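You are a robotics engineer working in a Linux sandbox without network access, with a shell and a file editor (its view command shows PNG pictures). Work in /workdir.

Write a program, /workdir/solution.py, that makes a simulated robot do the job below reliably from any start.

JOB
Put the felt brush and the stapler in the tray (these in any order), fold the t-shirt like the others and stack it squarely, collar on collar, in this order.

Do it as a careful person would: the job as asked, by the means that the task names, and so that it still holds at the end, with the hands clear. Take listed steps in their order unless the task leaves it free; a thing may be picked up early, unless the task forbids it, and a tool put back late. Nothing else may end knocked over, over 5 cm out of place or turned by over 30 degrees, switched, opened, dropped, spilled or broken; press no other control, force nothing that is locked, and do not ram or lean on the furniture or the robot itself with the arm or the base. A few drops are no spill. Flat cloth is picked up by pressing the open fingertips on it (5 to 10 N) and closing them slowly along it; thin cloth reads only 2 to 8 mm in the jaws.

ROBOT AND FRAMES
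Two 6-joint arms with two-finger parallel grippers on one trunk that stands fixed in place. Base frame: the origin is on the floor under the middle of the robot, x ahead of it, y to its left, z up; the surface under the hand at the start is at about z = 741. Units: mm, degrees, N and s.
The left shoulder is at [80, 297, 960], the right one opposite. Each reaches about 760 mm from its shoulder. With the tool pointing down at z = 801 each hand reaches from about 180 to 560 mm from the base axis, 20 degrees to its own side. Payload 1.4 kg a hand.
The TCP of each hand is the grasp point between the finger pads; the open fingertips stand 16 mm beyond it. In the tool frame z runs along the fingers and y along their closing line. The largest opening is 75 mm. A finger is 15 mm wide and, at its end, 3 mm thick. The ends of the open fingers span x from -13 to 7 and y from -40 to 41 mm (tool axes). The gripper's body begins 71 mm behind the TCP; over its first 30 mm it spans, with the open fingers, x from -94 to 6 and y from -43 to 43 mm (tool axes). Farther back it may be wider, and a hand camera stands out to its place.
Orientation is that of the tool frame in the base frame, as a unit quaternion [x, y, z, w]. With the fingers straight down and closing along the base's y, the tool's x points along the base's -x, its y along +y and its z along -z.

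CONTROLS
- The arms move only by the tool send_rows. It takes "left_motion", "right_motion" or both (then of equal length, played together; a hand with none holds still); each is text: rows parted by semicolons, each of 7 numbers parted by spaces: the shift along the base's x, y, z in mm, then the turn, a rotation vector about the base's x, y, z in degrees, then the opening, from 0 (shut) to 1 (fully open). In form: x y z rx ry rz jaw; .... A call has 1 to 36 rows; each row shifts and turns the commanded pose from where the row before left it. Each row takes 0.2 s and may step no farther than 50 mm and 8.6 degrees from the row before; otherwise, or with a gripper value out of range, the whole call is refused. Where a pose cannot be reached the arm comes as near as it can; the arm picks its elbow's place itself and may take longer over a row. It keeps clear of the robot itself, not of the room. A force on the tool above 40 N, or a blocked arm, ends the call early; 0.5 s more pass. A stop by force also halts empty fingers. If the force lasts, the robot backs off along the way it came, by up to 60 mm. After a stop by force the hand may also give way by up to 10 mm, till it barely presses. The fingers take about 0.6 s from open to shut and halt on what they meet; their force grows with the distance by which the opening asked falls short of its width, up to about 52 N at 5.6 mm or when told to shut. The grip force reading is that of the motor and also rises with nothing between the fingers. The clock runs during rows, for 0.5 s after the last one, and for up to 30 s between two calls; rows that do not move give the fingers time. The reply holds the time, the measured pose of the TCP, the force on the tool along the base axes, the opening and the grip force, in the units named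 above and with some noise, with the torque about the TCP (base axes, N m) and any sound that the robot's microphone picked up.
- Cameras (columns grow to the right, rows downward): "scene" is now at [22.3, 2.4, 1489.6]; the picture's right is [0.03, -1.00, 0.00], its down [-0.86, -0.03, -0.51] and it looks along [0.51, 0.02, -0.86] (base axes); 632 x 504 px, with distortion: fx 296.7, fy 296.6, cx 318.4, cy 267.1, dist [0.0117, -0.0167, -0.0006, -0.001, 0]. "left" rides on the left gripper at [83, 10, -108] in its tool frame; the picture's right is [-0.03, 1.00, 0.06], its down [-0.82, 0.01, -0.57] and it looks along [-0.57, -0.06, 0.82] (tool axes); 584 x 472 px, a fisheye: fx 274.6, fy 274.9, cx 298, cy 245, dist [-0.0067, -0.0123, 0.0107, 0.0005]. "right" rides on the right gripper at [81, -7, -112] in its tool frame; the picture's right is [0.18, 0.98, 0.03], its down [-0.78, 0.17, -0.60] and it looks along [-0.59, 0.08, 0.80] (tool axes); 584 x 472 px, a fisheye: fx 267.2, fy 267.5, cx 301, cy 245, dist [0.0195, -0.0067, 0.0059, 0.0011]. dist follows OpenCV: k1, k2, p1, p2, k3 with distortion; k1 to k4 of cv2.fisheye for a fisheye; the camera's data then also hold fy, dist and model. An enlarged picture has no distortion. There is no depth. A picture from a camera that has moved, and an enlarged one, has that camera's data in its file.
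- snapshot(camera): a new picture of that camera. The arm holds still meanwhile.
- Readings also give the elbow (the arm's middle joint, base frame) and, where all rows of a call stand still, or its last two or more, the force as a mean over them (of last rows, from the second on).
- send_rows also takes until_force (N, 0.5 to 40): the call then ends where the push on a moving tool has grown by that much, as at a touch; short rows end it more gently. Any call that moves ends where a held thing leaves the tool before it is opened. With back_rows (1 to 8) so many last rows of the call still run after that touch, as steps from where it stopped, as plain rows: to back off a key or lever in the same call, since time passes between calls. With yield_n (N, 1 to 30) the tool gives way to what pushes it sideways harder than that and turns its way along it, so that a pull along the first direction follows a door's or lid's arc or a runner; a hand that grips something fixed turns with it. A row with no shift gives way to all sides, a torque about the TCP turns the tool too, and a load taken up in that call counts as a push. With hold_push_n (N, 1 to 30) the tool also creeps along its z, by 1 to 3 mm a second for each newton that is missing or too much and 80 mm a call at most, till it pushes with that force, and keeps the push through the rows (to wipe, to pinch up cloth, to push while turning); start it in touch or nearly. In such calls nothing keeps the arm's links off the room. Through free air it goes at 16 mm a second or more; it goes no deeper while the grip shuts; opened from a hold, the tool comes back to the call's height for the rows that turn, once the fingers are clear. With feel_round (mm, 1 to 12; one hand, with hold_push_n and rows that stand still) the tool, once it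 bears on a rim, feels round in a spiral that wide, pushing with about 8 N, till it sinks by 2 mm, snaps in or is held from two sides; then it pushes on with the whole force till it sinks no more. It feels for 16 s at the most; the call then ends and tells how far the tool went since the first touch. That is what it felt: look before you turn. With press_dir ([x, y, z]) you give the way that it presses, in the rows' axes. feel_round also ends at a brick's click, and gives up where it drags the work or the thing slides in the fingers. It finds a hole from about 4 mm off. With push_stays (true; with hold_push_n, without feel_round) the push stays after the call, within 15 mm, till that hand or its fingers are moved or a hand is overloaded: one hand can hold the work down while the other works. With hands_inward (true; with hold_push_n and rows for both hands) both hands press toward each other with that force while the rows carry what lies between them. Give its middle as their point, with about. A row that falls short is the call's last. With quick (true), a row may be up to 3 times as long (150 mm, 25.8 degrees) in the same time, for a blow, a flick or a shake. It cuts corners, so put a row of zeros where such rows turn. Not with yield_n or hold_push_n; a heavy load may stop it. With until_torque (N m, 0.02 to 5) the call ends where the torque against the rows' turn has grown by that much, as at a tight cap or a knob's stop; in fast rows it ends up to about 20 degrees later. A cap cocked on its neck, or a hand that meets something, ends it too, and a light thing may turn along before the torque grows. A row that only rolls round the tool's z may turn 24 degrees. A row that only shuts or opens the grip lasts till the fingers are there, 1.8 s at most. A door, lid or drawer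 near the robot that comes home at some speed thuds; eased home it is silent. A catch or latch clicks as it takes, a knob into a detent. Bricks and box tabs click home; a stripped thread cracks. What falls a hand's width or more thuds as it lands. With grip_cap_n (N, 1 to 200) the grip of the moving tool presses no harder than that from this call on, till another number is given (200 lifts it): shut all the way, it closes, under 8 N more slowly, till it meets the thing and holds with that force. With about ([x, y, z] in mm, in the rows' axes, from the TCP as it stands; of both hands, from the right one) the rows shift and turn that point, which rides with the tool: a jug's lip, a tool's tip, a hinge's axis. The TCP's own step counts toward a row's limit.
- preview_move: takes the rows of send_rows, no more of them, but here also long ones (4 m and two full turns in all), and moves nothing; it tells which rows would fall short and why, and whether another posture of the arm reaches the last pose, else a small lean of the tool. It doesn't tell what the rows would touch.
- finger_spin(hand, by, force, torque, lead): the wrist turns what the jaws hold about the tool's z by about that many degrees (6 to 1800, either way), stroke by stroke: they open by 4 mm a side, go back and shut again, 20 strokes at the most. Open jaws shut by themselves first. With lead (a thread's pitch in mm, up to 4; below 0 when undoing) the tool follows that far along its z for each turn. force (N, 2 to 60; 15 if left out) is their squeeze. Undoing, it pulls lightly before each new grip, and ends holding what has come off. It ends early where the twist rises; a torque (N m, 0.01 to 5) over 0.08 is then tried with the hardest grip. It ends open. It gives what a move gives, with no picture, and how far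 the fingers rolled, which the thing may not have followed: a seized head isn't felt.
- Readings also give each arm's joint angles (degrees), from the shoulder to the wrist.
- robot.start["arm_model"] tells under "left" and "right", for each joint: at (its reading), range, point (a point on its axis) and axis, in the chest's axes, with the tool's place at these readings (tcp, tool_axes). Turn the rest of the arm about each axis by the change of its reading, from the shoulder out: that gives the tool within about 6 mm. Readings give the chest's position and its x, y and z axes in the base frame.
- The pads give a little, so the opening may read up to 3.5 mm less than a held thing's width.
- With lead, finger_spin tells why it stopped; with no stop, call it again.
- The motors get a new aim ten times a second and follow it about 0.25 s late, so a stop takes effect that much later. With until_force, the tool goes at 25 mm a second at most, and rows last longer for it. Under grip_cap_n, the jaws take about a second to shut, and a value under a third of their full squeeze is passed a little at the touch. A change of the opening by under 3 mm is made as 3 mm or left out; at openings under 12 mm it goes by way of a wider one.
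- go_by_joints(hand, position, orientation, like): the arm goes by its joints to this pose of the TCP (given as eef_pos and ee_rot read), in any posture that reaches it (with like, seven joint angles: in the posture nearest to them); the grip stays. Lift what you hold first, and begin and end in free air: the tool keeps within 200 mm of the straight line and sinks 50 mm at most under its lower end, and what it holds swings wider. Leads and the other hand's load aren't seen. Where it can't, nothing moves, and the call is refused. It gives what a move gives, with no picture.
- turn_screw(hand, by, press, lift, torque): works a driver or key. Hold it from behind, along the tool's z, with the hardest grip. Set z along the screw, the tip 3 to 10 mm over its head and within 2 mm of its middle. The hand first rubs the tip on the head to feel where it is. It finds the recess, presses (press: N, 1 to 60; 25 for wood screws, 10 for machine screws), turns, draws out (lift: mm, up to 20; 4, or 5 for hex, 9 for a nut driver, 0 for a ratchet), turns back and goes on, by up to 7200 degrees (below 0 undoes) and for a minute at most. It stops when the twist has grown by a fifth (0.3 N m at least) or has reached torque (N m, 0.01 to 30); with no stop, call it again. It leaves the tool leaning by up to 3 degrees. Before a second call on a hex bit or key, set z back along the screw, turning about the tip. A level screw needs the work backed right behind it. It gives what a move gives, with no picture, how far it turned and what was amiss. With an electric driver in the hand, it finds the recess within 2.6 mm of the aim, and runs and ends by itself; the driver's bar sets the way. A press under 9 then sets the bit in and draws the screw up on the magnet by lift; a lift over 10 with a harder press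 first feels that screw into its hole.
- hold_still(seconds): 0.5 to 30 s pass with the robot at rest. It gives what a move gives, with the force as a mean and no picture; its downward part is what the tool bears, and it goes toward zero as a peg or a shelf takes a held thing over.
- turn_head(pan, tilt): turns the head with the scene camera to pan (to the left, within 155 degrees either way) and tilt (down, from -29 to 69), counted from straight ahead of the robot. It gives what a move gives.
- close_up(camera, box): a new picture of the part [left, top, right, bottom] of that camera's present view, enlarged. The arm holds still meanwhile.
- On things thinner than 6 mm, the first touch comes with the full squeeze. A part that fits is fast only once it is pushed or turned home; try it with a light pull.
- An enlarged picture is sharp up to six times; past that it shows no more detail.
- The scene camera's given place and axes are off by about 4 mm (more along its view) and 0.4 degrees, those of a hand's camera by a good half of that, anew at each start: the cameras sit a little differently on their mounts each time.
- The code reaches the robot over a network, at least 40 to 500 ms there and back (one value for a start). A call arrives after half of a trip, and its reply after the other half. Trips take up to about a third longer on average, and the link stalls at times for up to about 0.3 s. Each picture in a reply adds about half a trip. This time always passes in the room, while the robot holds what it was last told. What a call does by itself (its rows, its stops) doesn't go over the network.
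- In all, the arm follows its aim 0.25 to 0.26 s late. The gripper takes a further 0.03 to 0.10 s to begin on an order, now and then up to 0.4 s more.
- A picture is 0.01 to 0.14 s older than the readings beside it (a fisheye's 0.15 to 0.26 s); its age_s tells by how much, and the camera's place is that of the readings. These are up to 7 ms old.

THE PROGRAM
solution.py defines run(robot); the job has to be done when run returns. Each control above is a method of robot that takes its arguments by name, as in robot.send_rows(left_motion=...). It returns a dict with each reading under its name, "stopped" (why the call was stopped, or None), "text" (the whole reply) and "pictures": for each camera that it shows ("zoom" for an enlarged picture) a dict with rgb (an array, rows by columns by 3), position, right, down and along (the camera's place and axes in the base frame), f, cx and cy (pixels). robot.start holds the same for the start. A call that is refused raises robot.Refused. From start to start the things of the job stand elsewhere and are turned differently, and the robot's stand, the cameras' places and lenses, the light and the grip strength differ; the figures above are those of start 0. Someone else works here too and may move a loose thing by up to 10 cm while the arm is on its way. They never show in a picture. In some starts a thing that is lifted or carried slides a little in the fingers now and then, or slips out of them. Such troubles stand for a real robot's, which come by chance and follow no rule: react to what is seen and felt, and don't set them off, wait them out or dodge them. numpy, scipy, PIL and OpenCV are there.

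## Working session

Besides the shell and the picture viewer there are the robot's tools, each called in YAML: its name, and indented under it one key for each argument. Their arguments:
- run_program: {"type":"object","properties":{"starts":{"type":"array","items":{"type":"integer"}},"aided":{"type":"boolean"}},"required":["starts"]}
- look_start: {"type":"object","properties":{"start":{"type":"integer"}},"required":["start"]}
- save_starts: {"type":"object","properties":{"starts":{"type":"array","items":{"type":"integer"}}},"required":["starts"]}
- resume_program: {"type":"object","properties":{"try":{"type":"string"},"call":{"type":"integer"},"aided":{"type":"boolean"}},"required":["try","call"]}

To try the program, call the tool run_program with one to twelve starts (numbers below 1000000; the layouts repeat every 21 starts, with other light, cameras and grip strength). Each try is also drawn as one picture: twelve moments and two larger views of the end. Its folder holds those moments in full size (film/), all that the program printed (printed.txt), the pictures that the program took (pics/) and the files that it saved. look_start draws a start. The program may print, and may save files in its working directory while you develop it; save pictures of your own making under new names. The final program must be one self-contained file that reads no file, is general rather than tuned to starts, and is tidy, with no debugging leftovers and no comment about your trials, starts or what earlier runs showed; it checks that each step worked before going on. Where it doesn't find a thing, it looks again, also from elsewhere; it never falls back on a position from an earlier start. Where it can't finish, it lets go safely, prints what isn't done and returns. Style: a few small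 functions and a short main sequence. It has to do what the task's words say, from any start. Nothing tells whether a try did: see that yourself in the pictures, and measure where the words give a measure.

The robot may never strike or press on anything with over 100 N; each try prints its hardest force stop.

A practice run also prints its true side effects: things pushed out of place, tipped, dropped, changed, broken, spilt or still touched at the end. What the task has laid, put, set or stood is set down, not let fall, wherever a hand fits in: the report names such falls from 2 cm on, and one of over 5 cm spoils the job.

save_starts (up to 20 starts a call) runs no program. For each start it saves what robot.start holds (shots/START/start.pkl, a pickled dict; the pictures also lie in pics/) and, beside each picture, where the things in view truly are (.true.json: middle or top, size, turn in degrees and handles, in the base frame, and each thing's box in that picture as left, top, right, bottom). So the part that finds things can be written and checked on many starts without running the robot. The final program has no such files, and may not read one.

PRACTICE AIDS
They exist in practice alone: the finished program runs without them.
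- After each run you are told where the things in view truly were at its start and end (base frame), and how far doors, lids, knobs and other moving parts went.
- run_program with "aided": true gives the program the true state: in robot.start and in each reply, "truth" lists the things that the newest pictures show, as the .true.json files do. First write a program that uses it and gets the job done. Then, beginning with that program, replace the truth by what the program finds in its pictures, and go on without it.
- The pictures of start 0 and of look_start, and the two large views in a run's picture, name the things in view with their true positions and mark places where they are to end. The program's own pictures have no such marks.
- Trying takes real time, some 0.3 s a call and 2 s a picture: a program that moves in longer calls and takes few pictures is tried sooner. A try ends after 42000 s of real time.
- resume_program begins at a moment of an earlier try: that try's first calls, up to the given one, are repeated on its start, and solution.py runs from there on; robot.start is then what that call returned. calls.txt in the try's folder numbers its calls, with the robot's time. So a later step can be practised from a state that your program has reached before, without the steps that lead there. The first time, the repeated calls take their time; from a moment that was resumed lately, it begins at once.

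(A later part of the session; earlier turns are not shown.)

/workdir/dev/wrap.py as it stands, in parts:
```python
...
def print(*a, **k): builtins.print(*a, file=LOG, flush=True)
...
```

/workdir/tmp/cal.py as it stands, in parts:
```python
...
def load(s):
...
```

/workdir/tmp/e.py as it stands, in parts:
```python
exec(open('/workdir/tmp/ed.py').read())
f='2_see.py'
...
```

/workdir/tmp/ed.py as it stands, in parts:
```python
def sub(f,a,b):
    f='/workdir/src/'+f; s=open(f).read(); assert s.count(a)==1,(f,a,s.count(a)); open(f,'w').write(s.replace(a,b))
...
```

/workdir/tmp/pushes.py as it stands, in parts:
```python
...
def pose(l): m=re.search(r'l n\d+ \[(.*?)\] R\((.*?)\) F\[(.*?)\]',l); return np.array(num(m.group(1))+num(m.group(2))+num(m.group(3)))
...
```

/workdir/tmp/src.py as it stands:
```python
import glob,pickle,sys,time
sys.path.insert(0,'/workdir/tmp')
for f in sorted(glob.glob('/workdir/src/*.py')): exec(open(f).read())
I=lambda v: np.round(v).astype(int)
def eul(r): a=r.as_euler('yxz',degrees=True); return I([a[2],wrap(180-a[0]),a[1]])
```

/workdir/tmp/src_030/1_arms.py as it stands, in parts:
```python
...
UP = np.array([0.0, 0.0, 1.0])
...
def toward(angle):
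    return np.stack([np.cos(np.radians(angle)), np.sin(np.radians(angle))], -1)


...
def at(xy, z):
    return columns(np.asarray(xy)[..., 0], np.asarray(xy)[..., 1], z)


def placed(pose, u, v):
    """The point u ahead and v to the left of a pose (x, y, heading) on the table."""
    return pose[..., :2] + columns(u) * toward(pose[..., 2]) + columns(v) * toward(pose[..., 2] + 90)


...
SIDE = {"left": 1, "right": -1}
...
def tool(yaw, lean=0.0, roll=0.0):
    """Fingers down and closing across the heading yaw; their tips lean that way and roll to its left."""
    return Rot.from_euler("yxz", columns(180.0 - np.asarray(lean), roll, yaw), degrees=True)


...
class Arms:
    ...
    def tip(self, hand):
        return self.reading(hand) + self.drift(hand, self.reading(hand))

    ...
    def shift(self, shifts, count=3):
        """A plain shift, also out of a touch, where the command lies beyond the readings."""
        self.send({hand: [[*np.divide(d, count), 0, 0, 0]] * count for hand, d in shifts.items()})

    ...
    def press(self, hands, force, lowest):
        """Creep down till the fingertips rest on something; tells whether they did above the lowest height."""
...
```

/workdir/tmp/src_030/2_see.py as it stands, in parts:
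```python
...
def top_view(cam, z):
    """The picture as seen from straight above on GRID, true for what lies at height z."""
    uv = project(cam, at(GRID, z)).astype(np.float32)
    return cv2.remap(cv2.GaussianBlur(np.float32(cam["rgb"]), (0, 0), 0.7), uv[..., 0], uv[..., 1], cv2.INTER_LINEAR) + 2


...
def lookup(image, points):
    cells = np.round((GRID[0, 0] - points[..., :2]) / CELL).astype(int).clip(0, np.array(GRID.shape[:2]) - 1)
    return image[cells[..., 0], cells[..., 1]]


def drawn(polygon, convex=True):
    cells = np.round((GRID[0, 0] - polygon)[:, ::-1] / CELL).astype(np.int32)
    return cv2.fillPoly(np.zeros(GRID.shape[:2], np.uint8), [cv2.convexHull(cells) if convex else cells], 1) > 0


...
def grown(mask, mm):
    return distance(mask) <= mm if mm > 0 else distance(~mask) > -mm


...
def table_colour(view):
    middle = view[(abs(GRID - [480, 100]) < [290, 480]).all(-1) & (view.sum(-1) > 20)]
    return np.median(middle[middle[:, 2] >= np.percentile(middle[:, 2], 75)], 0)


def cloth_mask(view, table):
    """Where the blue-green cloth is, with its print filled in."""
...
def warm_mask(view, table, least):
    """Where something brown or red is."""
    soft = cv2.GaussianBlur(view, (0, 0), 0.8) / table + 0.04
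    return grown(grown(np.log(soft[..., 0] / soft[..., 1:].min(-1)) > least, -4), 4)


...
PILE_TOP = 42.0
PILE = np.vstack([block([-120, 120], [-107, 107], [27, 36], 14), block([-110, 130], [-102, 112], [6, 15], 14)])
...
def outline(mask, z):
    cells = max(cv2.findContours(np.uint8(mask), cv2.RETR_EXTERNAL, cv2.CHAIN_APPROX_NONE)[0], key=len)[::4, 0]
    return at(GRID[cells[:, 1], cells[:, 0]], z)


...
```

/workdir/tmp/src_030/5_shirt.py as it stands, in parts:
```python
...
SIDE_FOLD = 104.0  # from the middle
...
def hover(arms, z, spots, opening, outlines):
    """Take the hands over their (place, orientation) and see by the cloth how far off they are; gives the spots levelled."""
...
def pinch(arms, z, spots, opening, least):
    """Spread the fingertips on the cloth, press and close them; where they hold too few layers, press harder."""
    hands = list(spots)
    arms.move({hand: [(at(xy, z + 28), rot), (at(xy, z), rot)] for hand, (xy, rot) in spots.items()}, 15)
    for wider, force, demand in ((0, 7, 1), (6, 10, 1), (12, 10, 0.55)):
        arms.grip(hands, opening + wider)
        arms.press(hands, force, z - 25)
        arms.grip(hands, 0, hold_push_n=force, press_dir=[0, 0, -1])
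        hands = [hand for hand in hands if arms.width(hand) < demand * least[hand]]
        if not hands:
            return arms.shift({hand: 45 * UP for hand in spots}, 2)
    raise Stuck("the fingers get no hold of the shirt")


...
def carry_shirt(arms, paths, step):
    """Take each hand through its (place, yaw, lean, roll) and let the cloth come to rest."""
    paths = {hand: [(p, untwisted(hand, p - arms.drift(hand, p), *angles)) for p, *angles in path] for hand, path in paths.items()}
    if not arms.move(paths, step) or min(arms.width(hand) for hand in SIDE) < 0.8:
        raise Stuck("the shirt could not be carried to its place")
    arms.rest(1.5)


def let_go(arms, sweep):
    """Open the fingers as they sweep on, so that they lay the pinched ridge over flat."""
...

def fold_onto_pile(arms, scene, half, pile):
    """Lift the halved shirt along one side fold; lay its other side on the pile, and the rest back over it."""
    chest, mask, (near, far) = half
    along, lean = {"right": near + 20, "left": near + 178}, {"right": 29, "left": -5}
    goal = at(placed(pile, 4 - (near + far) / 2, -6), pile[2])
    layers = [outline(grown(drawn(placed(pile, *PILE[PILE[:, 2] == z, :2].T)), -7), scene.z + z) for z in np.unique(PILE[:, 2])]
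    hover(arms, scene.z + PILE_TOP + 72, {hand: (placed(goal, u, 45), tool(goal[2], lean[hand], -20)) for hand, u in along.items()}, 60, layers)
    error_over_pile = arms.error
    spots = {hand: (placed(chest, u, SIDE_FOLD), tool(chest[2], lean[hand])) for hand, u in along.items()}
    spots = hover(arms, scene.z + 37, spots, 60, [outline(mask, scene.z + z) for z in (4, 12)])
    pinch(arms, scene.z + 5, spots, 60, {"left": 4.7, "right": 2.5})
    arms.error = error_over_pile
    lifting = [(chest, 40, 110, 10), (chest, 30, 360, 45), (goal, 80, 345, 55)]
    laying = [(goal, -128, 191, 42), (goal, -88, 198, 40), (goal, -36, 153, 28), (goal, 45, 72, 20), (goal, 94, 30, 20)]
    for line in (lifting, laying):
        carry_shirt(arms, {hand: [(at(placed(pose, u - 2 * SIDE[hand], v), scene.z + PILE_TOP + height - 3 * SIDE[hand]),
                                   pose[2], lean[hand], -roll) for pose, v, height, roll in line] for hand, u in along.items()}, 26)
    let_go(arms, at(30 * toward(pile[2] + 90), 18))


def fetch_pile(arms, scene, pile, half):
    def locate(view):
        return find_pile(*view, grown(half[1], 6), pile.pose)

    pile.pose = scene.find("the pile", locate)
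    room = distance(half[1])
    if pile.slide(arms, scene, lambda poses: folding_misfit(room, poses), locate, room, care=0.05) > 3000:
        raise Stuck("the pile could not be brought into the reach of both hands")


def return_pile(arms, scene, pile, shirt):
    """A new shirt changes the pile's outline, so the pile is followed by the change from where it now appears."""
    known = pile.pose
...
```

```bash
cd /workdir; python3 tmp/pk.py 033 1 | cut -c1-120; python3 -c "
from PIL import Image
i=Image.open('/workdir/tmp/a.png'); i.resize((i.width*3//4,i.height*3//4),Image.LANCZOS).save('/workdir/tmp/a.png')"
```

```text
t191 neck [118  -1] mid [2 2] top 44 corners [-105  104] [-114  -80] [ 114 -105] [118  93]
t198 neck [113  -3] mid [-7 -1] top 51 corners [-118   89] [ -81 -126] [ 104 -104] [ 88 129]
t227 neck [116   8] mid [-16  15] top 42 corners [-118  117] [-130  -87] [100 -86] [106 125]
t235 neck [121  -3] mid [-4 -2] top 41 corners [-111   99] [-111 -104] [ 107 -115] [106 106]
t299 neck [128  -7] mid [ 8 -4] top 37 corners [-102   91] [-106  -87] [ 117 -120] [104 106]
t300 neck [107 -11] mid [-10  -3] top 45 corners [-113   87] [-111 -100] [ 106 -101] [117  99]
  (folded t-shirt from 173, close-up 183)
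t329 neck [111 -10] mid [-13  -2] top 45 corners [-105  102] [-120  -97] [  95 -104] [ 96 104]
t360 neck [118  15] mid [1 2] top 42 corners [-113  104] [-115  -97] [ 114 -113] [107 105]
t368 neck [129 -17] mid [-11  -4] top 40 corners [-122   97] [-117 -108] [ 113 -118] [114 104]
t370 neck [118 -12] mid [-5  2] top 41 corners [-103   97] [-125  -85] [ 105 -113] [112  97]
t375 neck [125 -11] mid [0 1] top 52 corners [-107  102] [-90 -84] [ 106 -111] [118 100]
t377 neck [113 -11] mid [-16  -1] top 50 corners [-114  111] [-112 -108] [102 -93] [109  99]
```

View /workdir/tmp/a.png

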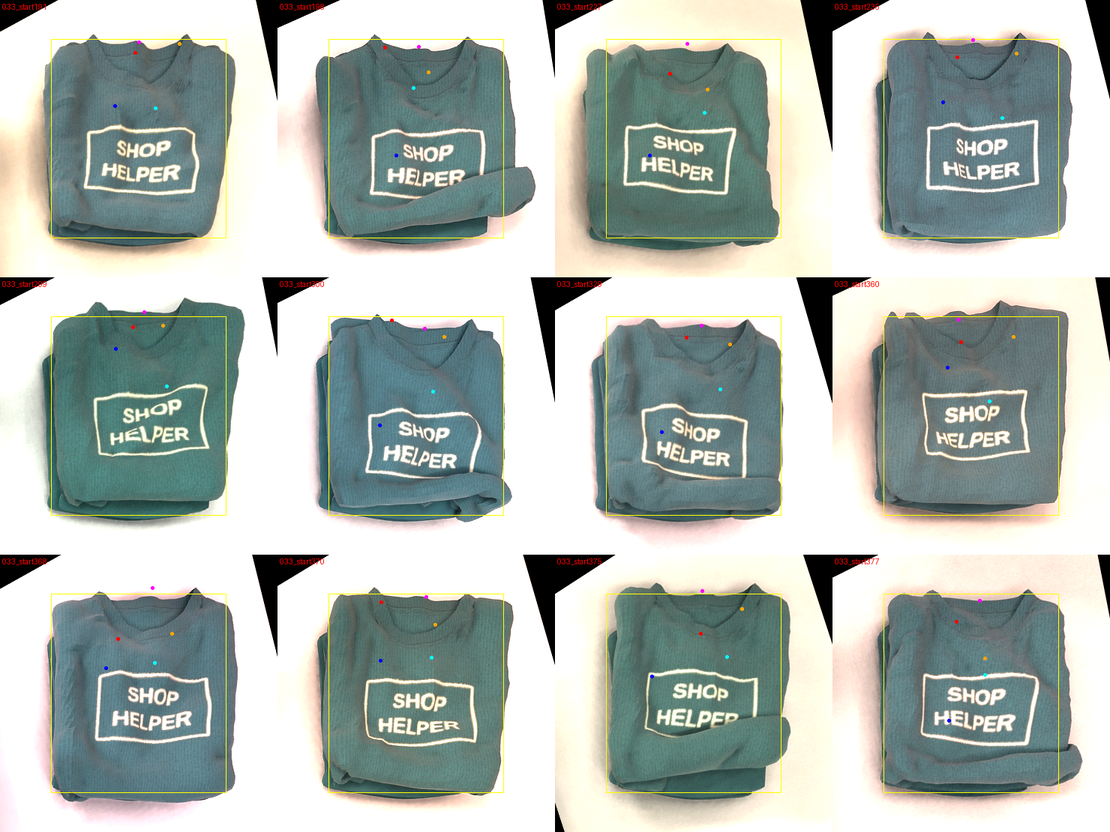

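```bash
cd /workdir && python3 - <<'EOF'
exec(open('/workdir/tmp/ed.py').read())
sub('5_shirt.py','''    """Spread the fingertips on the cloth, press and close them; where they hold too few layers, press harder."""
    hands = list(spots)
''','''    """Press the fingertips on the cloth and close them, harder where they hold too few layers; gives the heights they felt."""
    hands, felt = list(spots), {}
''')
sub('5_shirt.py','''        arms.press(hands, force, z - 25)
''','''        arms.press(hands, force, z - 25)
        felt = felt or {hand: arms.tip(hand)[2] for hand in hands}
''')
sub('5_shirt.py','''            return arms.shift({hand: 45 * UP for hand in spots}, 2)
''','''            arms.shift({hand: 45 * UP for hand in spots}, 2)
            return felt
''')
t=open('src/5_shirt.py').read()
a=t.index('def fold_onto_pile'); b=t.index('def fetch_pile')
t=t[:a]+'''def fold_onto_pile(arms, scene, half, pile):
    """Lift the halved shirt along one side fold; lay its other side on the pile, and the rest back over it.

    Hanging, the cross fold opens and tends to curl onto the front. So its end is held lower, and it
    lands beyond the pile's edge and is dragged flat from there.
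    """
    chest, mask, (near, far) = half
    along, lean = {"right": near + 22, "left": near + 178}, {"right": 29, "left": -5}
    goal = at(placed(pile, 8 - (near + far) / 2, -6), pile[2])
    layers = [outline(grown(drawn(placed(pile, *PILE[PILE[:, 2] == z, :2].T)), -7), scene.z + z) for z in np.unique(PILE[:, 2])]
    hover(arms, scene.z + PILE_TOP + 72, {hand: (placed(goal, u, 45), tool(goal[2], lean[hand], -20)) for hand, u in along.items()}, 60, layers)
    error_over_pile = arms.error
    spots = {hand: (placed(chest, u, SIDE_FOLD), tool(chest[2], lean[hand])) for hand, u in along.items()}
    spots = hover(arms, scene.z + 37, spots, 60, [outline(mask, scene.z + z) for z in (4, 12)])
    felt = pinch(arms, scene.z + 5, spots, 60, {"left": 4.7, "right": 2.5})
    arms.error = error_over_pile
    slope = 17.5 - 1.1 * np.clip(felt["right"] - felt["left"], -5, 18)

    def held(hand, pose, u, v, height, roll, tilt):
        place = placed(pose, along[hand] + u + 3 * SIDE[hand], v)
        return at(place, scene.z + PILE_TOP + height + (tilt * slope - 3) * SIDE[hand]), pose[2], lean[hand] + 10 * tilt, -roll

    lifting = [(chest, 0, 40, 110, 10, 0), (chest, 0, 30, 360, 35, 1), (goal, -75, 105, 340, 30, 1)]
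    landing = [(goal, -75, -25, 205, 10, 1)]
    dragging = [(goal, 0, -75, 191, 25, 1), (goal, -10, -135, 191, 30, 1)]
    laying = [(goal, -10, -88, 198, 22, 1), (goal, -8, -36, 153, 8, 0.9), (goal, 0, 45, 72, 5, 0.4), (goal, 0, 94, 30, 20, 0)]
    for line in (lifting, landing, dragging, laying):
        carry_shirt(arms, {hand: [held(hand, *point) for point in line] for hand in SIDE}, 26)
    let_go(arms, at(30 * toward(pile[2] + 90), 18))


'''+t[b:]
open('src/5_shirt.py','w').write(t)
EOF
./build.sh all && python3 dev/smoke.py 027_start274 | tail -3; cp -r src tmp/src_035
```

```text
1072 solution.py
< fetch_pile None cpu2.2
< fold_onto_pile None cpu0.7
Not done: folding and stacking the t-shirt (the pile could not be brought back to its plac
```

run_program:
  starts: [420,421,422,424,426,429,431,432,434,437,438,440]
  aided: true

```text
start 420: the program ran to its end; ended at 356 s after 163 calls; force stops 1, the hardest at 40 N; side effects: none; picture: runs/035_start420/film.png
truly, at the start (base frame, mm): felt brush middle [469.0, -278.0, 758.0], turned 26.0 degrees; tray top [276.0, -249.0, 746.0], turned 84.0 degrees; stapler middle [596.0, 554.0, 756.0], turned -151.0 degrees; t-shirt middle [444.0, 127.0, 744.0], its own corners (two of the hem, then the upper outer ends) [[192.0, 322.0, 743.0], [333.0, 53.0, 763.0], [549.0, -156.0, 743.0], [585.0, 391.0, 743.0]], the middle of its top edge [663.0, 110.0, 743.0], 98% lying open; folded t-shirt middle [331.0, 526.0, 772.0], turned -85.0 degrees; folded t-shirt middle [343.0, 537.0, 751.0], turned -88.0 degrees; tray middle [276.0, -249.0, 756.0], turned -96.0 degrees; stapler arm middle [595.0, 553.0, 780.0], turned to -0.0 degrees (shut 0.0, open 9.0)
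truly, at the end (base frame, mm): felt brush middle [290.0, -274.0, 764.0], turned -9.0 degrees; tray top [276.0, -249.0, 746.0], turned 84.0 degrees; stapler middle [292.0, -222.0, 762.0], turned 173.0 degrees; t-shirt middle [323.0, 537.0, 795.0], its own corners (two of the hem, then the upper outer ends) [[423.0, 590.0, 784.0], [384.0, 555.0, 794.0], [326.0, 559.0, 783.0], [371.0, 553.0, 795.0]], the middle of its top edge [459.0, 546.0, 782.0], 30% lying open; folded t-shirt middle [338.0, 530.0, 772.0], turned -84.0 degrees; folded t-shirt middle [347.0, 535.0, 751.0], turned -86.0 degrees; tray middle [276.0, -249.0, 756.0], turned -96.0 degrees; stapler arm middle [290.0, -222.0, 786.0], turned to -0.0 degrees (shut 0.0, open 9.0)
truly, parts that move: stapler arm turns from 0 (shut) to 9 (open) degrees: -0 at the start, -0 to -0 on the way, -0 at the end

start 421: the program ran to its end; ended at 335 s after 161 calls; force stops 0; side effects: none; picture: runs/035_start421/film.png
truly, at the start (base frame, mm): felt brush middle [534.0, -300.0, 761.0], turned -70.0 degrees; tray top [372.0, -333.0, 749.0], turned 93.0 degrees; stapler middle [725.0, 380.0, 761.0], turned -60.0 degrees; t-shirt middle [488.0, 68.0, 747.0], its own corners (two of the hem, then the upper outer ends) [[213.0, 228.0, 746.0], [245.0, -136.0, 747.0], [638.0, -194.0, 747.0], [590.0, 353.0, 747.0]], the middle of its top edge [711.0, 88.0, 746.0], 100% lying open; folded t-shirt middle [382.0, 477.0, 775.0], turned -68.0 degrees; folded t-shirt middle [391.0, 490.0, 755.0], turned -70.0 degrees; tray middle [372.0, -333.0, 758.0], turned -87.0 degrees
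truly, at the end (base frame, mm): felt brush middle [389.0, -361.0, 766.0], turned 2.0 degrees; tray top [372.0, -332.0, 749.0], turned 93.0 degrees; stapler middle [369.0, -299.0, 766.0], turned 3.0 degrees; t-shirt middle [384.0, 462.0, 798.0], its own corners (two of the hem, then the upper outer ends) [[474.0, 527.0, 787.0], [500.0, 458.0, 787.0], [402.0, 505.0, 787.0], [412.0, 477.0, 791.0]], the middle of its top edge [503.0, 500.0, 791.0], 30% lying open; folded t-shirt middle [393.0, 457.0, 775.0], turned -70.0 degrees; folded t-shirt middle [401.0, 465.0, 755.0], turned -70.0 degrees; stapler arm middle [370.0, -299.0, 793.0], turned to -0.0 degrees (shut 0.0, open 9.0); tray middle [372.0, -332.0, 758.0], turned -87.0 degrees
truly, parts that move: stapler arm turns from 0 (shut) to 9 (open) degrees: -0 at the start, -0 to -0 on the way, -0 at the end

start 422: the program ran to its end; ended at 332 s after 160 calls; force stops 0; side effects: none; picture: runs/035_start422/film.png
truly, at the start (base frame, mm): felt brush middle [531.0, -294.0, 765.0], turned 9.0 degrees; tray top [348.0, -273.0, 753.0], turned 87.0 degrees; stapler middle [674.0, 476.0, 764.0], turned 3.0 degrees; t-shirt middle [470.0, 135.0, 751.0], its own corners (two of the hem, then the upper outer ends) [[213.0, 315.0, 750.0], [214.0, -48.0, 750.0], [516.0, -33.0, 767.0], [600.0, 406.0, 750.0]], the middle of its top edge [694.0, 131.0, 750.0], 99% lying open; folded t-shirt middle [333.0, 468.0, 779.0], turned -82.0 degrees; folded t-shirt middle [344.0, 479.0, 759.0], turned -84.0 degrees; tray middle [348.0, -273.0, 763.0], turned -93.0 degrees
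truly, at the end (base frame, mm): felt brush middle [357.0, -297.0, 771.0], turned 3.0 degrees; tray top [347.0, -273.0, 753.0], turned 87.0 degrees; stapler middle [345.0, -243.0, 769.0], turned -2.0 degrees; t-shirt middle [352.0, 463.0, 802.0], its own corners (two of the hem, then the upper outer ends) [[449.0, 486.0, 791.0], [476.0, 431.0, 788.0], [354.0, 504.0, 791.0], [392.0, 453.0, 799.0]], the middle of its top edge [474.0, 461.0, 795.0], 29% lying open; folded t-shirt middle [351.0, 453.0, 779.0], turned -85.0 degrees; folded t-shirt middle [362.0, 459.0, 759.0], turned -83.0 degrees; tray middle [347.0, -273.0, 763.0], turned -93.0 degrees; stapler arm middle [347.0, -243.0, 795.0], turned to -0.0 degrees (shut 0.0, open 9.0)
truly, parts that move: stapler arm turns from 0 (shut) to 9 (open) degrees: -0 at the start, -0 to -0 on the way, -0 at the end

start 424: the program ran to its end; ended at 337 s after 164 calls; force stops 2, the hardest at 40 N; side effects: none; picture: runs/035_start424/film.png
truly, at the start (base frame, mm): felt brush middle [629.0, -444.0, 754.0], turned -163.0 degrees; tray top [278.0, -442.0, 742.0], turned 97.0 degrees; stapler middle [701.0, 285.0, 753.0], turned -154.0 degrees; t-shirt middle [455.0, -59.0, 741.0], its own corners (two of the hem, then the upper outer ends) [[226.0, 151.0, 739.0], [185.0, -212.0, 740.0], [564.0, -340.0, 742.0], [625.0, 191.0, 741.0]], the middle of its top edge [538.0, -72.0, 743.0], 88% lying open; tray middle [278.0, -442.0, 751.0], turned -83.0 degrees; folded t-shirt middle [416.0, 357.0, 768.0], turned -82.0 degrees; folded t-shirt middle [428.0, 369.0, 747.0], turned -84.0 degrees
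truly, at the end (base frame, mm): felt brush middle [297.0, -465.0, 758.0], turned -173.0 degrees; tray top [278.0, -442.0, 742.0], turned 97.0 degrees; stapler middle [288.0, -411.0, 758.0], turned -173.0 degrees; t-shirt middle [420.0, 363.0, 790.0], its own corners (two of the hem, then the upper outer ends) [[520.0, 414.0, 781.0], [525.0, 349.0, 780.0], [443.0, 421.0, 779.0], [463.0, 346.0, 790.0]], the middle of its top edge [544.0, 364.0, 783.0], 28% lying open; stapler arm middle [287.0, -411.0, 783.0], turned to -0.0 degrees (shut 0.0, open 9.0); tray middle [278.0, -442.0, 751.0], turned -83.0 degrees; folded t-shirt middle [416.0, 358.0, 768.0], turned -85.0 degrees; folded t-shirt middle [429.0, 363.0, 747.0], turned -86.0 degrees
truly, parts that move: stapler arm turns from 0 (shut) to 9 (open) degrees: -0 at the start, -0 to -0 on the way, -0 at the end

start 426: the program ran to its end; ended at 345 s after 163 calls; force stops 0; side effects: none; picture: runs/035_start426/film.png
truly, at the start (base frame, mm): felt brush middle [582.0, -325.0, 762.0], turned -147.0 degrees; tray top [299.0, -313.0, 748.0], turned 87.0 degrees; stapler middle [679.0, 411.0, 759.0], turned 176.0 degrees; t-shirt middle [435.0, 77.0, 747.0], its own corners (two of the hem, then the upper outer ends) [[178.0, 264.0, 745.0], [179.0, -100.0, 746.0], [567.0, -188.0, 745.0], [539.0, 217.0, 765.0]], the middle of its top edge [660.0, 87.0, 745.0], 97% lying open; folded t-shirt middle [405.0, 501.0, 775.0], turned -93.0 degrees; folded t-shirt middle [414.0, 501.0, 754.0], turned -96.0 degrees; tray middle [299.0, -313.0, 757.0], turned -93.0 degrees
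truly, at the end (base frame, mm): felt brush middle [302.0, -338.0, 766.0], turned -174.0 degrees; tray top [299.0, -313.0, 748.0], turned 87.0 degrees; stapler middle [305.0, -281.0, 764.0], turned -178.0 degrees; t-shirt middle [409.0, 477.0, 798.0], its own corners (two of the hem, then the upper outer ends) [[516.0, 502.0, 786.0], [525.0, 420.0, 786.0], [440.0, 511.0, 786.0], [444.0, 474.0, 803.0]], the middle of its top edge [530.0, 463.0, 792.0], 29% lying open; folded t-shirt middle [410.0, 475.0, 775.0], turned -95.0 degrees; folded t-shirt middle [421.0, 467.0, 754.0], turned -98.0 degrees; tray middle [299.0, -313.0, 757.0], turned -93.0 degrees; stapler arm middle [303.0, -281.0, 788.0], turned to -0.0 degrees (shut 0.0, open 9.0)
truly, parts that move: stapler arm turns from 0 (shut) to 9 (open) degrees: -0 at the start, -0 to -0 on the way, -0 at the end

start 429: the program ran to its end; ended at 427 s after 216 calls; force stops 0; side effects: none; picture: runs/035_start429/film.png
truly, at the start (base frame, mm): felt brush middle [551.0, -324.0, 749.0], turned 50.0 degrees; tray top [355.0, -290.0, 738.0], turned 86.0 degrees; stapler middle [675.0, 454.0, 749.0], turned 138.0 degrees; t-shirt middle [469.0, 120.0, 736.0], its own corners (two of the hem, then the upper outer ends) [[210.0, 284.0, 735.0], [220.0, -76.0, 736.0], [500.0, 38.0, 752.0], [592.0, 387.0, 734.0]], the middle of its top edge [696.0, 117.0, 735.0], 95% lying open; folded t-shirt middle [398.0, 513.0, 764.0], turned -70.0 degrees; folded t-shirt middle [406.0, 526.0, 744.0], turned -73.0 degrees; tray middle [355.0, -290.0, 748.0], turned -94.0 degrees; stapler arm middle [674.0, 455.0, 775.0], turned to -0.0 degrees (shut 0.0, open 9.0)
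truly, at the end (base frame, mm): felt brush middle [363.0, -315.0, 755.0], turned -1.0 degrees; tray top [354.0, -291.0, 738.0], turned 86.0 degrees; stapler middle [359.0, -263.0, 755.0], turned 177.0 degrees; t-shirt middle [395.0, 502.0, 788.0], its own corners (two of the hem, then the upper outer ends) [[483.0, 554.0, 776.0], [495.0, 513.0, 776.0], [390.0, 539.0, 782.0], [435.0, 512.0, 783.0]], the middle of its top edge [518.0, 532.0, 780.0], 29% lying open; folded t-shirt middle [402.0, 501.0, 764.0], turned -72.0 degrees; folded t-shirt middle [414.0, 506.0, 744.0], turned -73.0 degrees; tray middle [354.0, -291.0, 748.0], turned -94.0 degrees; stapler arm middle [357.0, -263.0, 780.0], turned to -0.0 degrees (shut 0.0, open 9.0)
truly, parts that move: stapler arm turns from 0 (shut) to 9 (open) degrees: -0 at the start, -0 to 0.3 on the way, -0 at the end

start 431: the program ran to its end; ended at 388 s after 183 calls; force stops 0; side effects: none; picture: runs/035_start431/film.png
truly, at the start (base frame, mm): felt brush middle [554.0, -428.0, 751.0], turned 47.0 degrees; tray top [291.0, -425.0, 739.0], turned 86.0 degrees; stapler middle [730.0, 327.0, 751.0], turned -168.0 degrees; t-shirt middle [484.0, -37.0, 737.0], its own corners (two of the hem, then the upper outer ends) [[236.0, 162.0, 736.0], [281.0, -108.0, 758.0], [582.0, -322.0, 736.0], [630.0, 224.0, 736.0]], the middle of its top edge [701.0, -58.0, 736.0], 97% lying open; folded t-shirt middle [406.0, 369.0, 765.0], turned -110.0 degrees; folded t-shirt middle [416.0, 366.0, 744.0], turned -112.0 degrees; tray middle [291.0, -425.0, 748.0], turned -94.0 degrees
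truly, at the end (base frame, mm): felt brush middle [301.0, -464.0, 756.0], turned 0.0 degrees; tray top [292.0, -425.0, 739.0], turned 86.0 degrees; stapler middle [303.0, -398.0, 756.0], turned 179.0 degrees; t-shirt middle [411.0, 365.0, 788.0], its own corners (two of the hem, then the upper outer ends) [[513.0, 366.0, 777.0], [490.0, 335.0, 778.0], [460.0, 410.0, 776.0], [438.0, 346.0, 789.0]], the middle of its top edge [535.0, 331.0, 768.0], 29% lying open; stapler arm middle [301.0, -398.0, 782.0], turned to -0.0 degrees (shut 0.0, open 9.0); tray middle [292.0, -425.0, 748.0], turned -94.0 degrees; folded t-shirt middle [411.0, 360.0, 765.0], turned -105.0 degrees; folded t-shirt middle [416.0, 353.0, 744.0], turned -106.0 degrees
truly, parts that move: stapler arm turns from 0 (shut) to 9 (open) degrees: -0 at the start, -0 to -0 on the way, -0 at the end

start 432: the program ran to its end; ended at 365 s after 170 calls; force stops 0; side effects: none; picture: runs/035_start432/film.png
truly, at the start (base frame, mm): felt brush middle [549.0, -239.0, 761.0], turned 39.0 degrees; tray top [307.0, -300.0, 750.0], turned 107.0 degrees; stapler middle [668.0, 548.0, 761.0], turned -70.0 degrees; t-shirt middle [443.0, 119.0, 747.0], its own corners (two of the hem, then the upper outer ends) [[175.0, 290.0, 746.0], [273.0, 50.0, 761.0], [578.0, -152.0, 747.0], [558.0, 396.0, 747.0]], the middle of its top edge [665.0, 126.0, 746.0], 100% lying open; folded t-shirt middle [370.0, 547.0, 776.0], turned -93.0 degrees; folded t-shirt middle [379.0, 545.0, 755.0], turned -96.0 degrees; tray middle [307.0, -300.0, 760.0], turned -73.0 degrees
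truly, at the end (base frame, mm): felt brush middle [343.0, -311.0, 766.0], turned 15.0 degrees; tray top [307.0, -300.0, 750.0], turned 107.0 degrees; stapler middle [304.0, -263.0, 766.0], turned -163.0 degrees; t-shirt middle [371.0, 551.0, 799.0], its own corners (two of the hem, then the upper outer ends) [[433.0, 569.0, 794.0], [453.0, 525.0, 791.0], [388.0, 585.0, 787.0], [422.0, 537.0, 806.0]], the middle of its top edge [507.0, 538.0, 781.0], 30% lying open; folded t-shirt middle [376.0, 545.0, 776.0], turned -94.0 degrees; folded t-shirt middle [384.0, 541.0, 755.0], turned -93.0 degrees; tray middle [307.0, -300.0, 760.0], turned -73.0 degrees; stapler arm middle [303.0, -264.0, 792.0], turned to -0.0 degrees (shut 0.0, open 9.0)
truly, parts that move: stapler arm turns from 0 (shut) to 9 (open) degrees: -0 at the start, -0 to -0 on the way, -0 at the end

start 434: the program ran to its end; ended at 364 s after 181 calls; force stops 1, the hardest at 40 N; side effects: none; picture: runs/035_start434/film.png
truly, at the start (base frame, mm): felt brush middle [513.0, -377.0, 754.0], turned -51.0 degrees; tray top [288.0, -357.0, 742.0], turned 76.0 degrees; stapler middle [782.0, 330.0, 754.0], turned -162.0 degrees; t-shirt middle [487.0, 31.0, 739.0], its own corners (two of the hem, then the upper outer ends) [[249.0, 241.0, 739.0], [208.0, -121.0, 740.0], [582.0, -256.0, 740.0], [644.0, 290.0, 740.0]], the middle of its top edge [709.0, 6.0, 739.0], 100% lying open; folded t-shirt middle [471.0, 448.0, 768.0], turned -90.0 degrees; tray middle [288.0, -357.0, 751.0], turned -104.0 degrees; folded t-shirt middle [485.0, 455.0, 747.0], turned -93.0 degrees
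truly, at the end (base frame, mm): felt brush middle [293.0, -385.0, 759.0], turned -12.0 degrees; tray top [288.0, -357.0, 742.0], turned 76.0 degrees; stapler middle [300.0, -329.0, 759.0], turned 166.0 degrees; t-shirt middle [454.0, 455.0, 790.0], its own corners (two of the hem, then the upper outer ends) [[540.0, 468.0, 780.0], [553.0, 398.0, 780.0], [490.0, 493.0, 779.0], [495.0, 431.0, 783.0]], the middle of its top edge [583.0, 447.0, 774.0], 30% lying open; stapler arm middle [299.0, -328.0, 785.0], turned to -0.0 degrees (shut 0.0, open 9.0); tray middle [288.0, -357.0, 751.0], turned -104.0 degrees; folded t-shirt middle [458.0, 450.0, 768.0], turned -93.0 degrees; folded t-shirt middle [468.0, 451.0, 747.0], turned -92.0 degrees
truly, parts that move: stapler arm turns from 0 (shut) to 9 (open) degrees: -0 at the start, -0 to -0 on the way, -0 at the end

start 437: the program ran to its end; ended at 8 s after 7 calls; force stops 0; side effects: none; picture: runs/035_start437/film.png
truly, at the start (base frame, mm): felt brush middle [496.0, -263.0, 751.0], turned -75.0 degrees; tray top [321.0, -313.0, 740.0], turned 102.0 degrees; stapler middle [639.0, 417.0, 750.0], turned 172.0 degrees; t-shirt middle [427.0, 102.0, 738.0], its own corners (two of the hem, then the upper outer ends) [[294.0, 167.0, 750.0], [178.0, -96.0, 737.0], [571.0, -161.0, 738.0], [531.0, 386.0, 737.0]], the middle of its top edge [648.0, 120.0, 736.0], 100% lying open; folded t-shirt middle [257.0, 479.0, 766.0], turned -92.0 degrees; folded t-shirt middle [267.0, 477.0, 745.0], turned -94.0 degrees; tray middle [321.0, -313.0, 749.0], turned -78.0 degrees; stapler arm middle [638.0, 417.0, 775.0], turned to -0.0 degrees (shut 0.0, open 9.0)
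truly, at the end (base frame, mm): felt brush middle [496.0, -263.0, 751.0], turned -75.0 degrees; tray top [321.0, -313.0, 740.0], turned 102.0 degrees; stapler middle [639.0, 417.0, 750.0], turned 172.0 degrees; t-shirt middle [427.0, 102.0, 738.0], its own corners (two of the hem, then the upper outer ends) [[294.0, 167.0, 750.0], [178.0, -96.0, 737.0], [571.0, -161.0, 738.0], [531.0, 386.0, 737.0]], the middle of its top edge [648.0, 120.0, 736.0], 100% lying open; folded t-shirt middle [257.0, 479.0, 766.0], turned -92.0 degrees; folded t-shirt middle [267.0, 477.0, 745.0], turned -94.0 degrees; tray middle [321.0, -313.0, 749.0], turned -78.0 degrees
truly, parts that move: stapler arm turns from 0 (shut) to 9 (open) degrees: -0 at the start, -0 to -0 on the way, -0 at the end

start 438: the program ran to its end; ended at 380 s after 186 calls; force stops 1, the hardest at 40 N; side effects: none; picture: runs/035_start438/film.png
truly, at the start (base frame, mm): felt brush middle [574.0, -305.0, 760.0], turned 167.0 degrees; tray top [340.0, -326.0, 750.0], turned 85.0 degrees; stapler middle [681.0, 455.0, 760.0], turned -112.0 degrees; t-shirt middle [501.0, 53.0, 748.0], its own corners (two of the hem, then the upper outer ends) [[367.0, 83.0, 762.0], [222.0, -97.0, 747.0], [598.0, -228.0, 747.0], [651.0, 318.0, 747.0]], the middle of its top edge [722.0, 36.0, 746.0], 97% lying open; tray middle [340.0, -326.0, 759.0], turned -95.0 degrees; folded t-shirt middle [494.0, 483.0, 776.0], turned -105.0 degrees; folded t-shirt middle [503.0, 477.0, 755.0], turned -107.0 degrees
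truly, at the end (base frame, mm): felt brush middle [358.0, -344.0, 766.0], turned 176.0 degrees; tray top [340.0, -326.0, 750.0], turned 85.0 degrees; stapler middle [347.0, -294.0, 766.0], turned 176.0 degrees; t-shirt middle [502.0, 476.0, 799.0], its own corners (two of the hem, then the upper outer ends) [[607.0, 476.0, 787.0], [589.0, 462.0, 789.0], [510.0, 486.0, 787.0], [543.0, 447.0, 799.0]], the middle of its top edge [623.0, 427.0, 787.0], 29% lying open; tray middle [340.0, -326.0, 759.0], turned -95.0 degrees; stapler arm middle [346.0, -294.0, 790.0], turned to -0.0 degrees (shut 0.0, open 9.0); folded t-shirt middle [501.0, 471.0, 776.0], turned -103.0 degrees; folded t-shirt middle [506.0, 460.0, 755.0], turned -105.0 degrees
truly, parts that move: stapler arm turns from 0 (shut) to 9 (open) degrees: -0 at the start, -0 to -0 on the way, -0 at the end

start 440: the program ran to its end; ended at 481 s after 197 calls; force stops 0; side effects: none; picture: runs/035_start440/film.png
truly, at the start (base frame, mm): felt brush middle [577.0, -383.0, 759.0], turned 130.0 degrees; tray top [294.0, -423.0, 747.0], turned 85.0 degrees; stapler middle [532.0, 402.0, 758.0], turned -103.0 degrees; t-shirt middle [444.0, -33.0, 744.0], its own corners (two of the hem, then the upper outer ends) [[185.0, 150.0, 744.0], [246.0, -142.0, 757.0], [569.0, -308.0, 744.0], [573.0, 240.0, 744.0]], the middle of its top edge [668.0, -35.0, 744.0], 100% lying open; folded t-shirt middle [313.0, 334.0, 773.0], turned -83.0 degrees; folded t-shirt middle [325.0, 345.0, 752.0], turned -86.0 degrees; stapler arm middle [531.0, 401.0, 783.0], turned to -0.0 degrees (shut 0.0, open 9.0); tray middle [294.0, -423.0, 756.0], turned -95.0 degrees
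truly, at the end (base frame, mm): felt brush middle [305.0, -458.0, 764.0], turned 173.0 degrees; tray top [294.0, -423.0, 747.0], turned 85.0 degrees; stapler middle [301.0, -400.0, 763.0], turned -4.0 degrees; t-shirt middle [323.0, 325.0, 796.0], its own corners (two of the hem, then the upper outer ends) [[428.0, 380.0, 785.0], [417.0, 304.0, 785.0], [349.0, 366.0, 784.0], [362.0, 313.0, 789.0]], the middle of its top edge [451.0, 334.0, 784.0], 30% lying open; stapler arm middle [303.0, -400.0, 789.0], turned to -0.0 degrees (shut 0.0, open 9.0); tray middle [294.0, -423.0, 756.0], turned -95.0 degrees; folded t-shirt middle [335.0, 319.0, 773.0], turned -85.0 degrees; folded t-shirt middle [345.0, 322.0, 752.0], turned -81.0 degrees
truly, parts that move: stapler arm turns from 0 (shut) to 9 (open) degrees: -0 at the start, -0 to -0 on the way, -0 at the end
```

```bash
cd /workdir; cat runs/035_start437/log.txt | cut -c1-150; grep -h 'Not done' runs/035*/log.txt; python3 tmp/pk.py 035 1 | cut -c1-120; ls runs/035_start437/pics
```

```text
  #1 t3.5 r2 send_ | l n13 [171 561 946] R(60,0,0) F[-2 -4  0] w45.1 | r n13 [171 -558 946] R(-60,0,-0) F[-1  2 -1] w45.1 
> touch_table ()
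  #2 t4.6 r3 turn_
  #3 t-1.0 r4 snaps scene [T felt b [496 -263 751] y-75] [T staple [639 417 750] y172] [T t-shir [427 102 738] y90 top767] [T folded [257 479 766] y-2
= find_tray ([316 -314 13.4], 209.9, 129.6, 771.0, None) cpu0.1
= find_shirt [141 75.6 4.8] cpu0.2
= find_pile None cpu0.0
  #4 t6.2 r5 turn_
  #5 t-1.0 r5 snaps scene
= find_tray ([319 -316 13.2], 209.9, 129.6, 771.0, None) cpu0.0
= find_shirt [145 74.1 4.8] cpu0.2
= find_pile None cpu0.0
  #6 t7.9 r7 turn_
  #7 t-1.0 r7 snaps scene
= find_tray ([313 -311 13.3], 208.7, 129.6, 771.0, None) cpu0.0
= find_shirt [137 74.5 4.3] cpu0.1
= find_pile None cpu0.0
Not done: putting the brush in the tray; putting the stapler in the tray; folding and stacking the t-shirt (cannot make out the tray, the shirt and it
Not done: putting the brush in the tray; putting the stapler in the tray; folding and stacking the t-shirt (cannot make out the tray, the shirt and its pile).
t420 neck [122   3] mid [-14   9] top 36 corners [-121   99] [-135  -95] [124 -81] [106 112]
t421 neck [118   3] mid [-7  8] top 40 corners [-114  103] [-127  -89] [ 105 -107] [101 120]
t422 neck [123  -3] mid [ 2 10] top 45 corners [-108  106] [-111  -92] [132 -87] [112 111]
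t424 neck [128  -5] mid [4 5] top 36 corners [-109   93] [-112  -89] [ 120 -102] [114 103]
t426 neck [121  -1] mid [-1  2] top 41 corners [-111 -100] [ 121 -101] [105 104] [-118   88]
t429 neck [120  -6] mid [-6  3] top 48 corners [-105  108] [-115  -93] [ 114 -101] [104 109]
t431 neck [127   4] mid [-1  5] top 40 corners [-119  -92] [128 -97] [119 101] [-109  100]
t432 neck [131   2] mid [-5  6] top 38 corners [-117  -97] [133 -91] [114 108] [-121   97]
t434 neck [125   4] mid [-4  5] top 39 corners [-118   94] [-115  -93] [ 117 -106] [105 119]
t437 no fold
t438 neck [129 -15] mid [0 5] top 37 corners [-120  -90] [128 -96] [111 108] [-101  102]
t440 neck [117   5] mid [-11   7] top 49 corners [-113  103] [-123  -99] [ 108 -105] [105 106]
000_left.json
000_left.png
000_right.json
000_right.png
000_scene.json
000_scene.png
003_scene.json
003_scene.png
005_scene.json
005_scene.png
007_scene.json
007_scene.png
```

View /workdir/tmp/a.png

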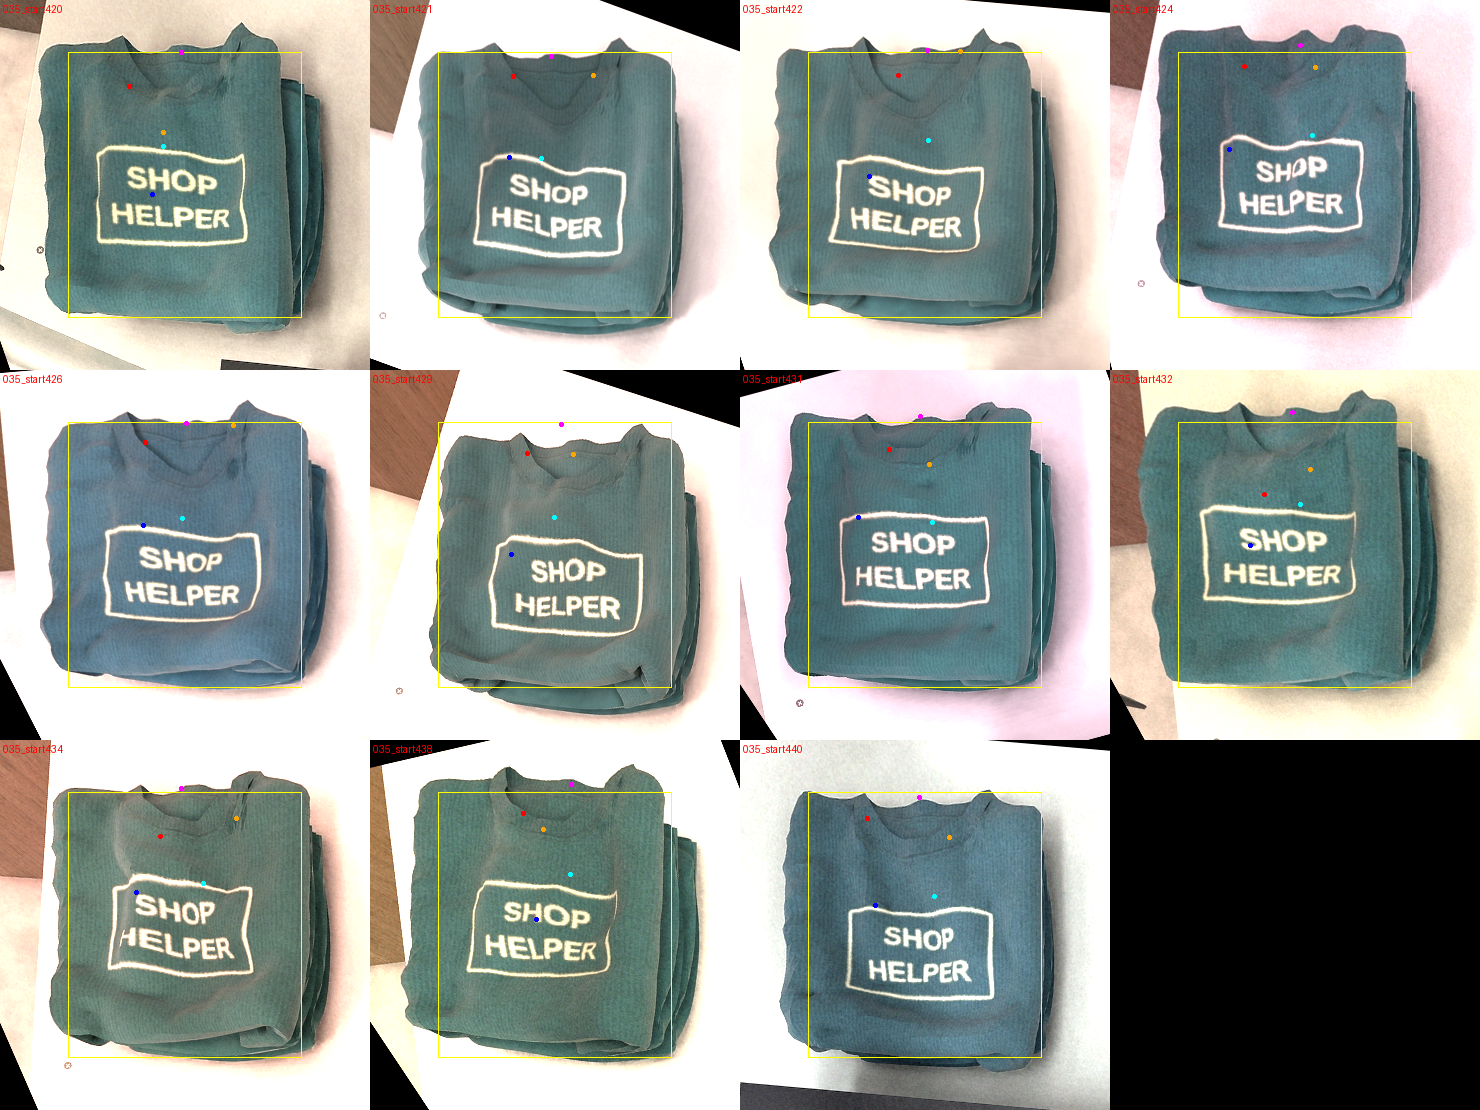

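```bash
cd /workdir; cat > tmp/dbg437.py <<'EOF'
import pickle,sys
exec(open('/workdir/tmp/src.py').read())
from PIL import Image
c=pickle.load(open(sys.argv[1],'rb')); v=top_view(c,741); t=table_colour(v); print(t)
m=cloth_mask(v,t); w=warm_mask(v,t,0.16); soft=cv2.GaussianBlur(v,(0,0),1)/t; teal=np.log((0.7*soft[...,1]+0.3*soft[...,2])/soft[...,0])
for p in ([257,440],[300,520],[427,200],[600,100],[480,600],[321,-313],[700,-200]): print(p,lookup(cv2.blur(v,(9,9)),np.array(p,float)).round(),lookup(cv2.blur(teal,(9,9)),np.array(p,float)).round(2))
o=v.copy(); o[m]=o[m]*.5+[0,120,0]; o[w]=o[w]*.5+[120,0,0]
W=Image.new('RGB',(632+755,504)); W.paste(Image.fromarray(c['rgb']),(0,0)); W.paste(Image.fromarray(np.uint8(o.clip(0,255))),(632,0)); W.save('/workdir/tmp/a.png')
EOF
python3 tmp/dbg437.py runs/035_start437/cam003.pkl; ls shots | wc -l; ls tmp/*.py | tr '\n' ' '
```

```text
[183.32092 168.27533 165.43509]
[257, 440] [67. 78. 75.] 0.25
[300, 520] [47. 63. 61.] 0.37
[427, 200] [55. 71. 71.] 0.36
[600, 100] [47. 63. 61.] 0.37
[480, 600] [168. 154. 151.] -0.0
[321, -313] [130.  87.  66.] -0.39
[700, -200] [188. 172. 169.] -0.0
40
tmp/aside.py tmp/aside2.py tmp/big.py tmp/cal.py tmp/cams.py tmp/corn.py tmp/dbg437.py tmp/e.py tmp/ed.py tmp/edge.py tmp/ev.py tmp/fitcol.py tmp/fitplate.py tmp/fitplate2.py tmp/fitplate3.py tmp/handtop.py tmp/hang.py tmp/hang2.py tmp/hangfit.py tmp/hanglen.py tmp/hf.py tmp/inset.py tmp/kin.py tmp/lay.py tmp/lean.py tmp/mont.py tmp/neat.py tmp/outl.py tmp/pinches.py tmp/pk.py tmp/prof.py tmp/pushes.py tmp/pushfit.py tmp/pushlog.py tmp/putz.py tmp/resid.py tmp/seq.py tmp/shots.py tmp/span.py tmp/src.py tmp/stap.py tmp/stap2.py tmp/stap3.py tmp/stap4.py tmp/stapfit.py tmp/stapv.py tmp/t_grasp.py tmp/t_hand.py tmp/t_mask.py tmp/t_minroll.py tmp/t_pile.py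 tmp/t_plan.py tmp/t_roll.py tmp/t_see.py tmp/t_twist.py tmp/t_ways.py tmp/top.py tmp/tr.py tmp/tv.py tmp/ways.py 
```

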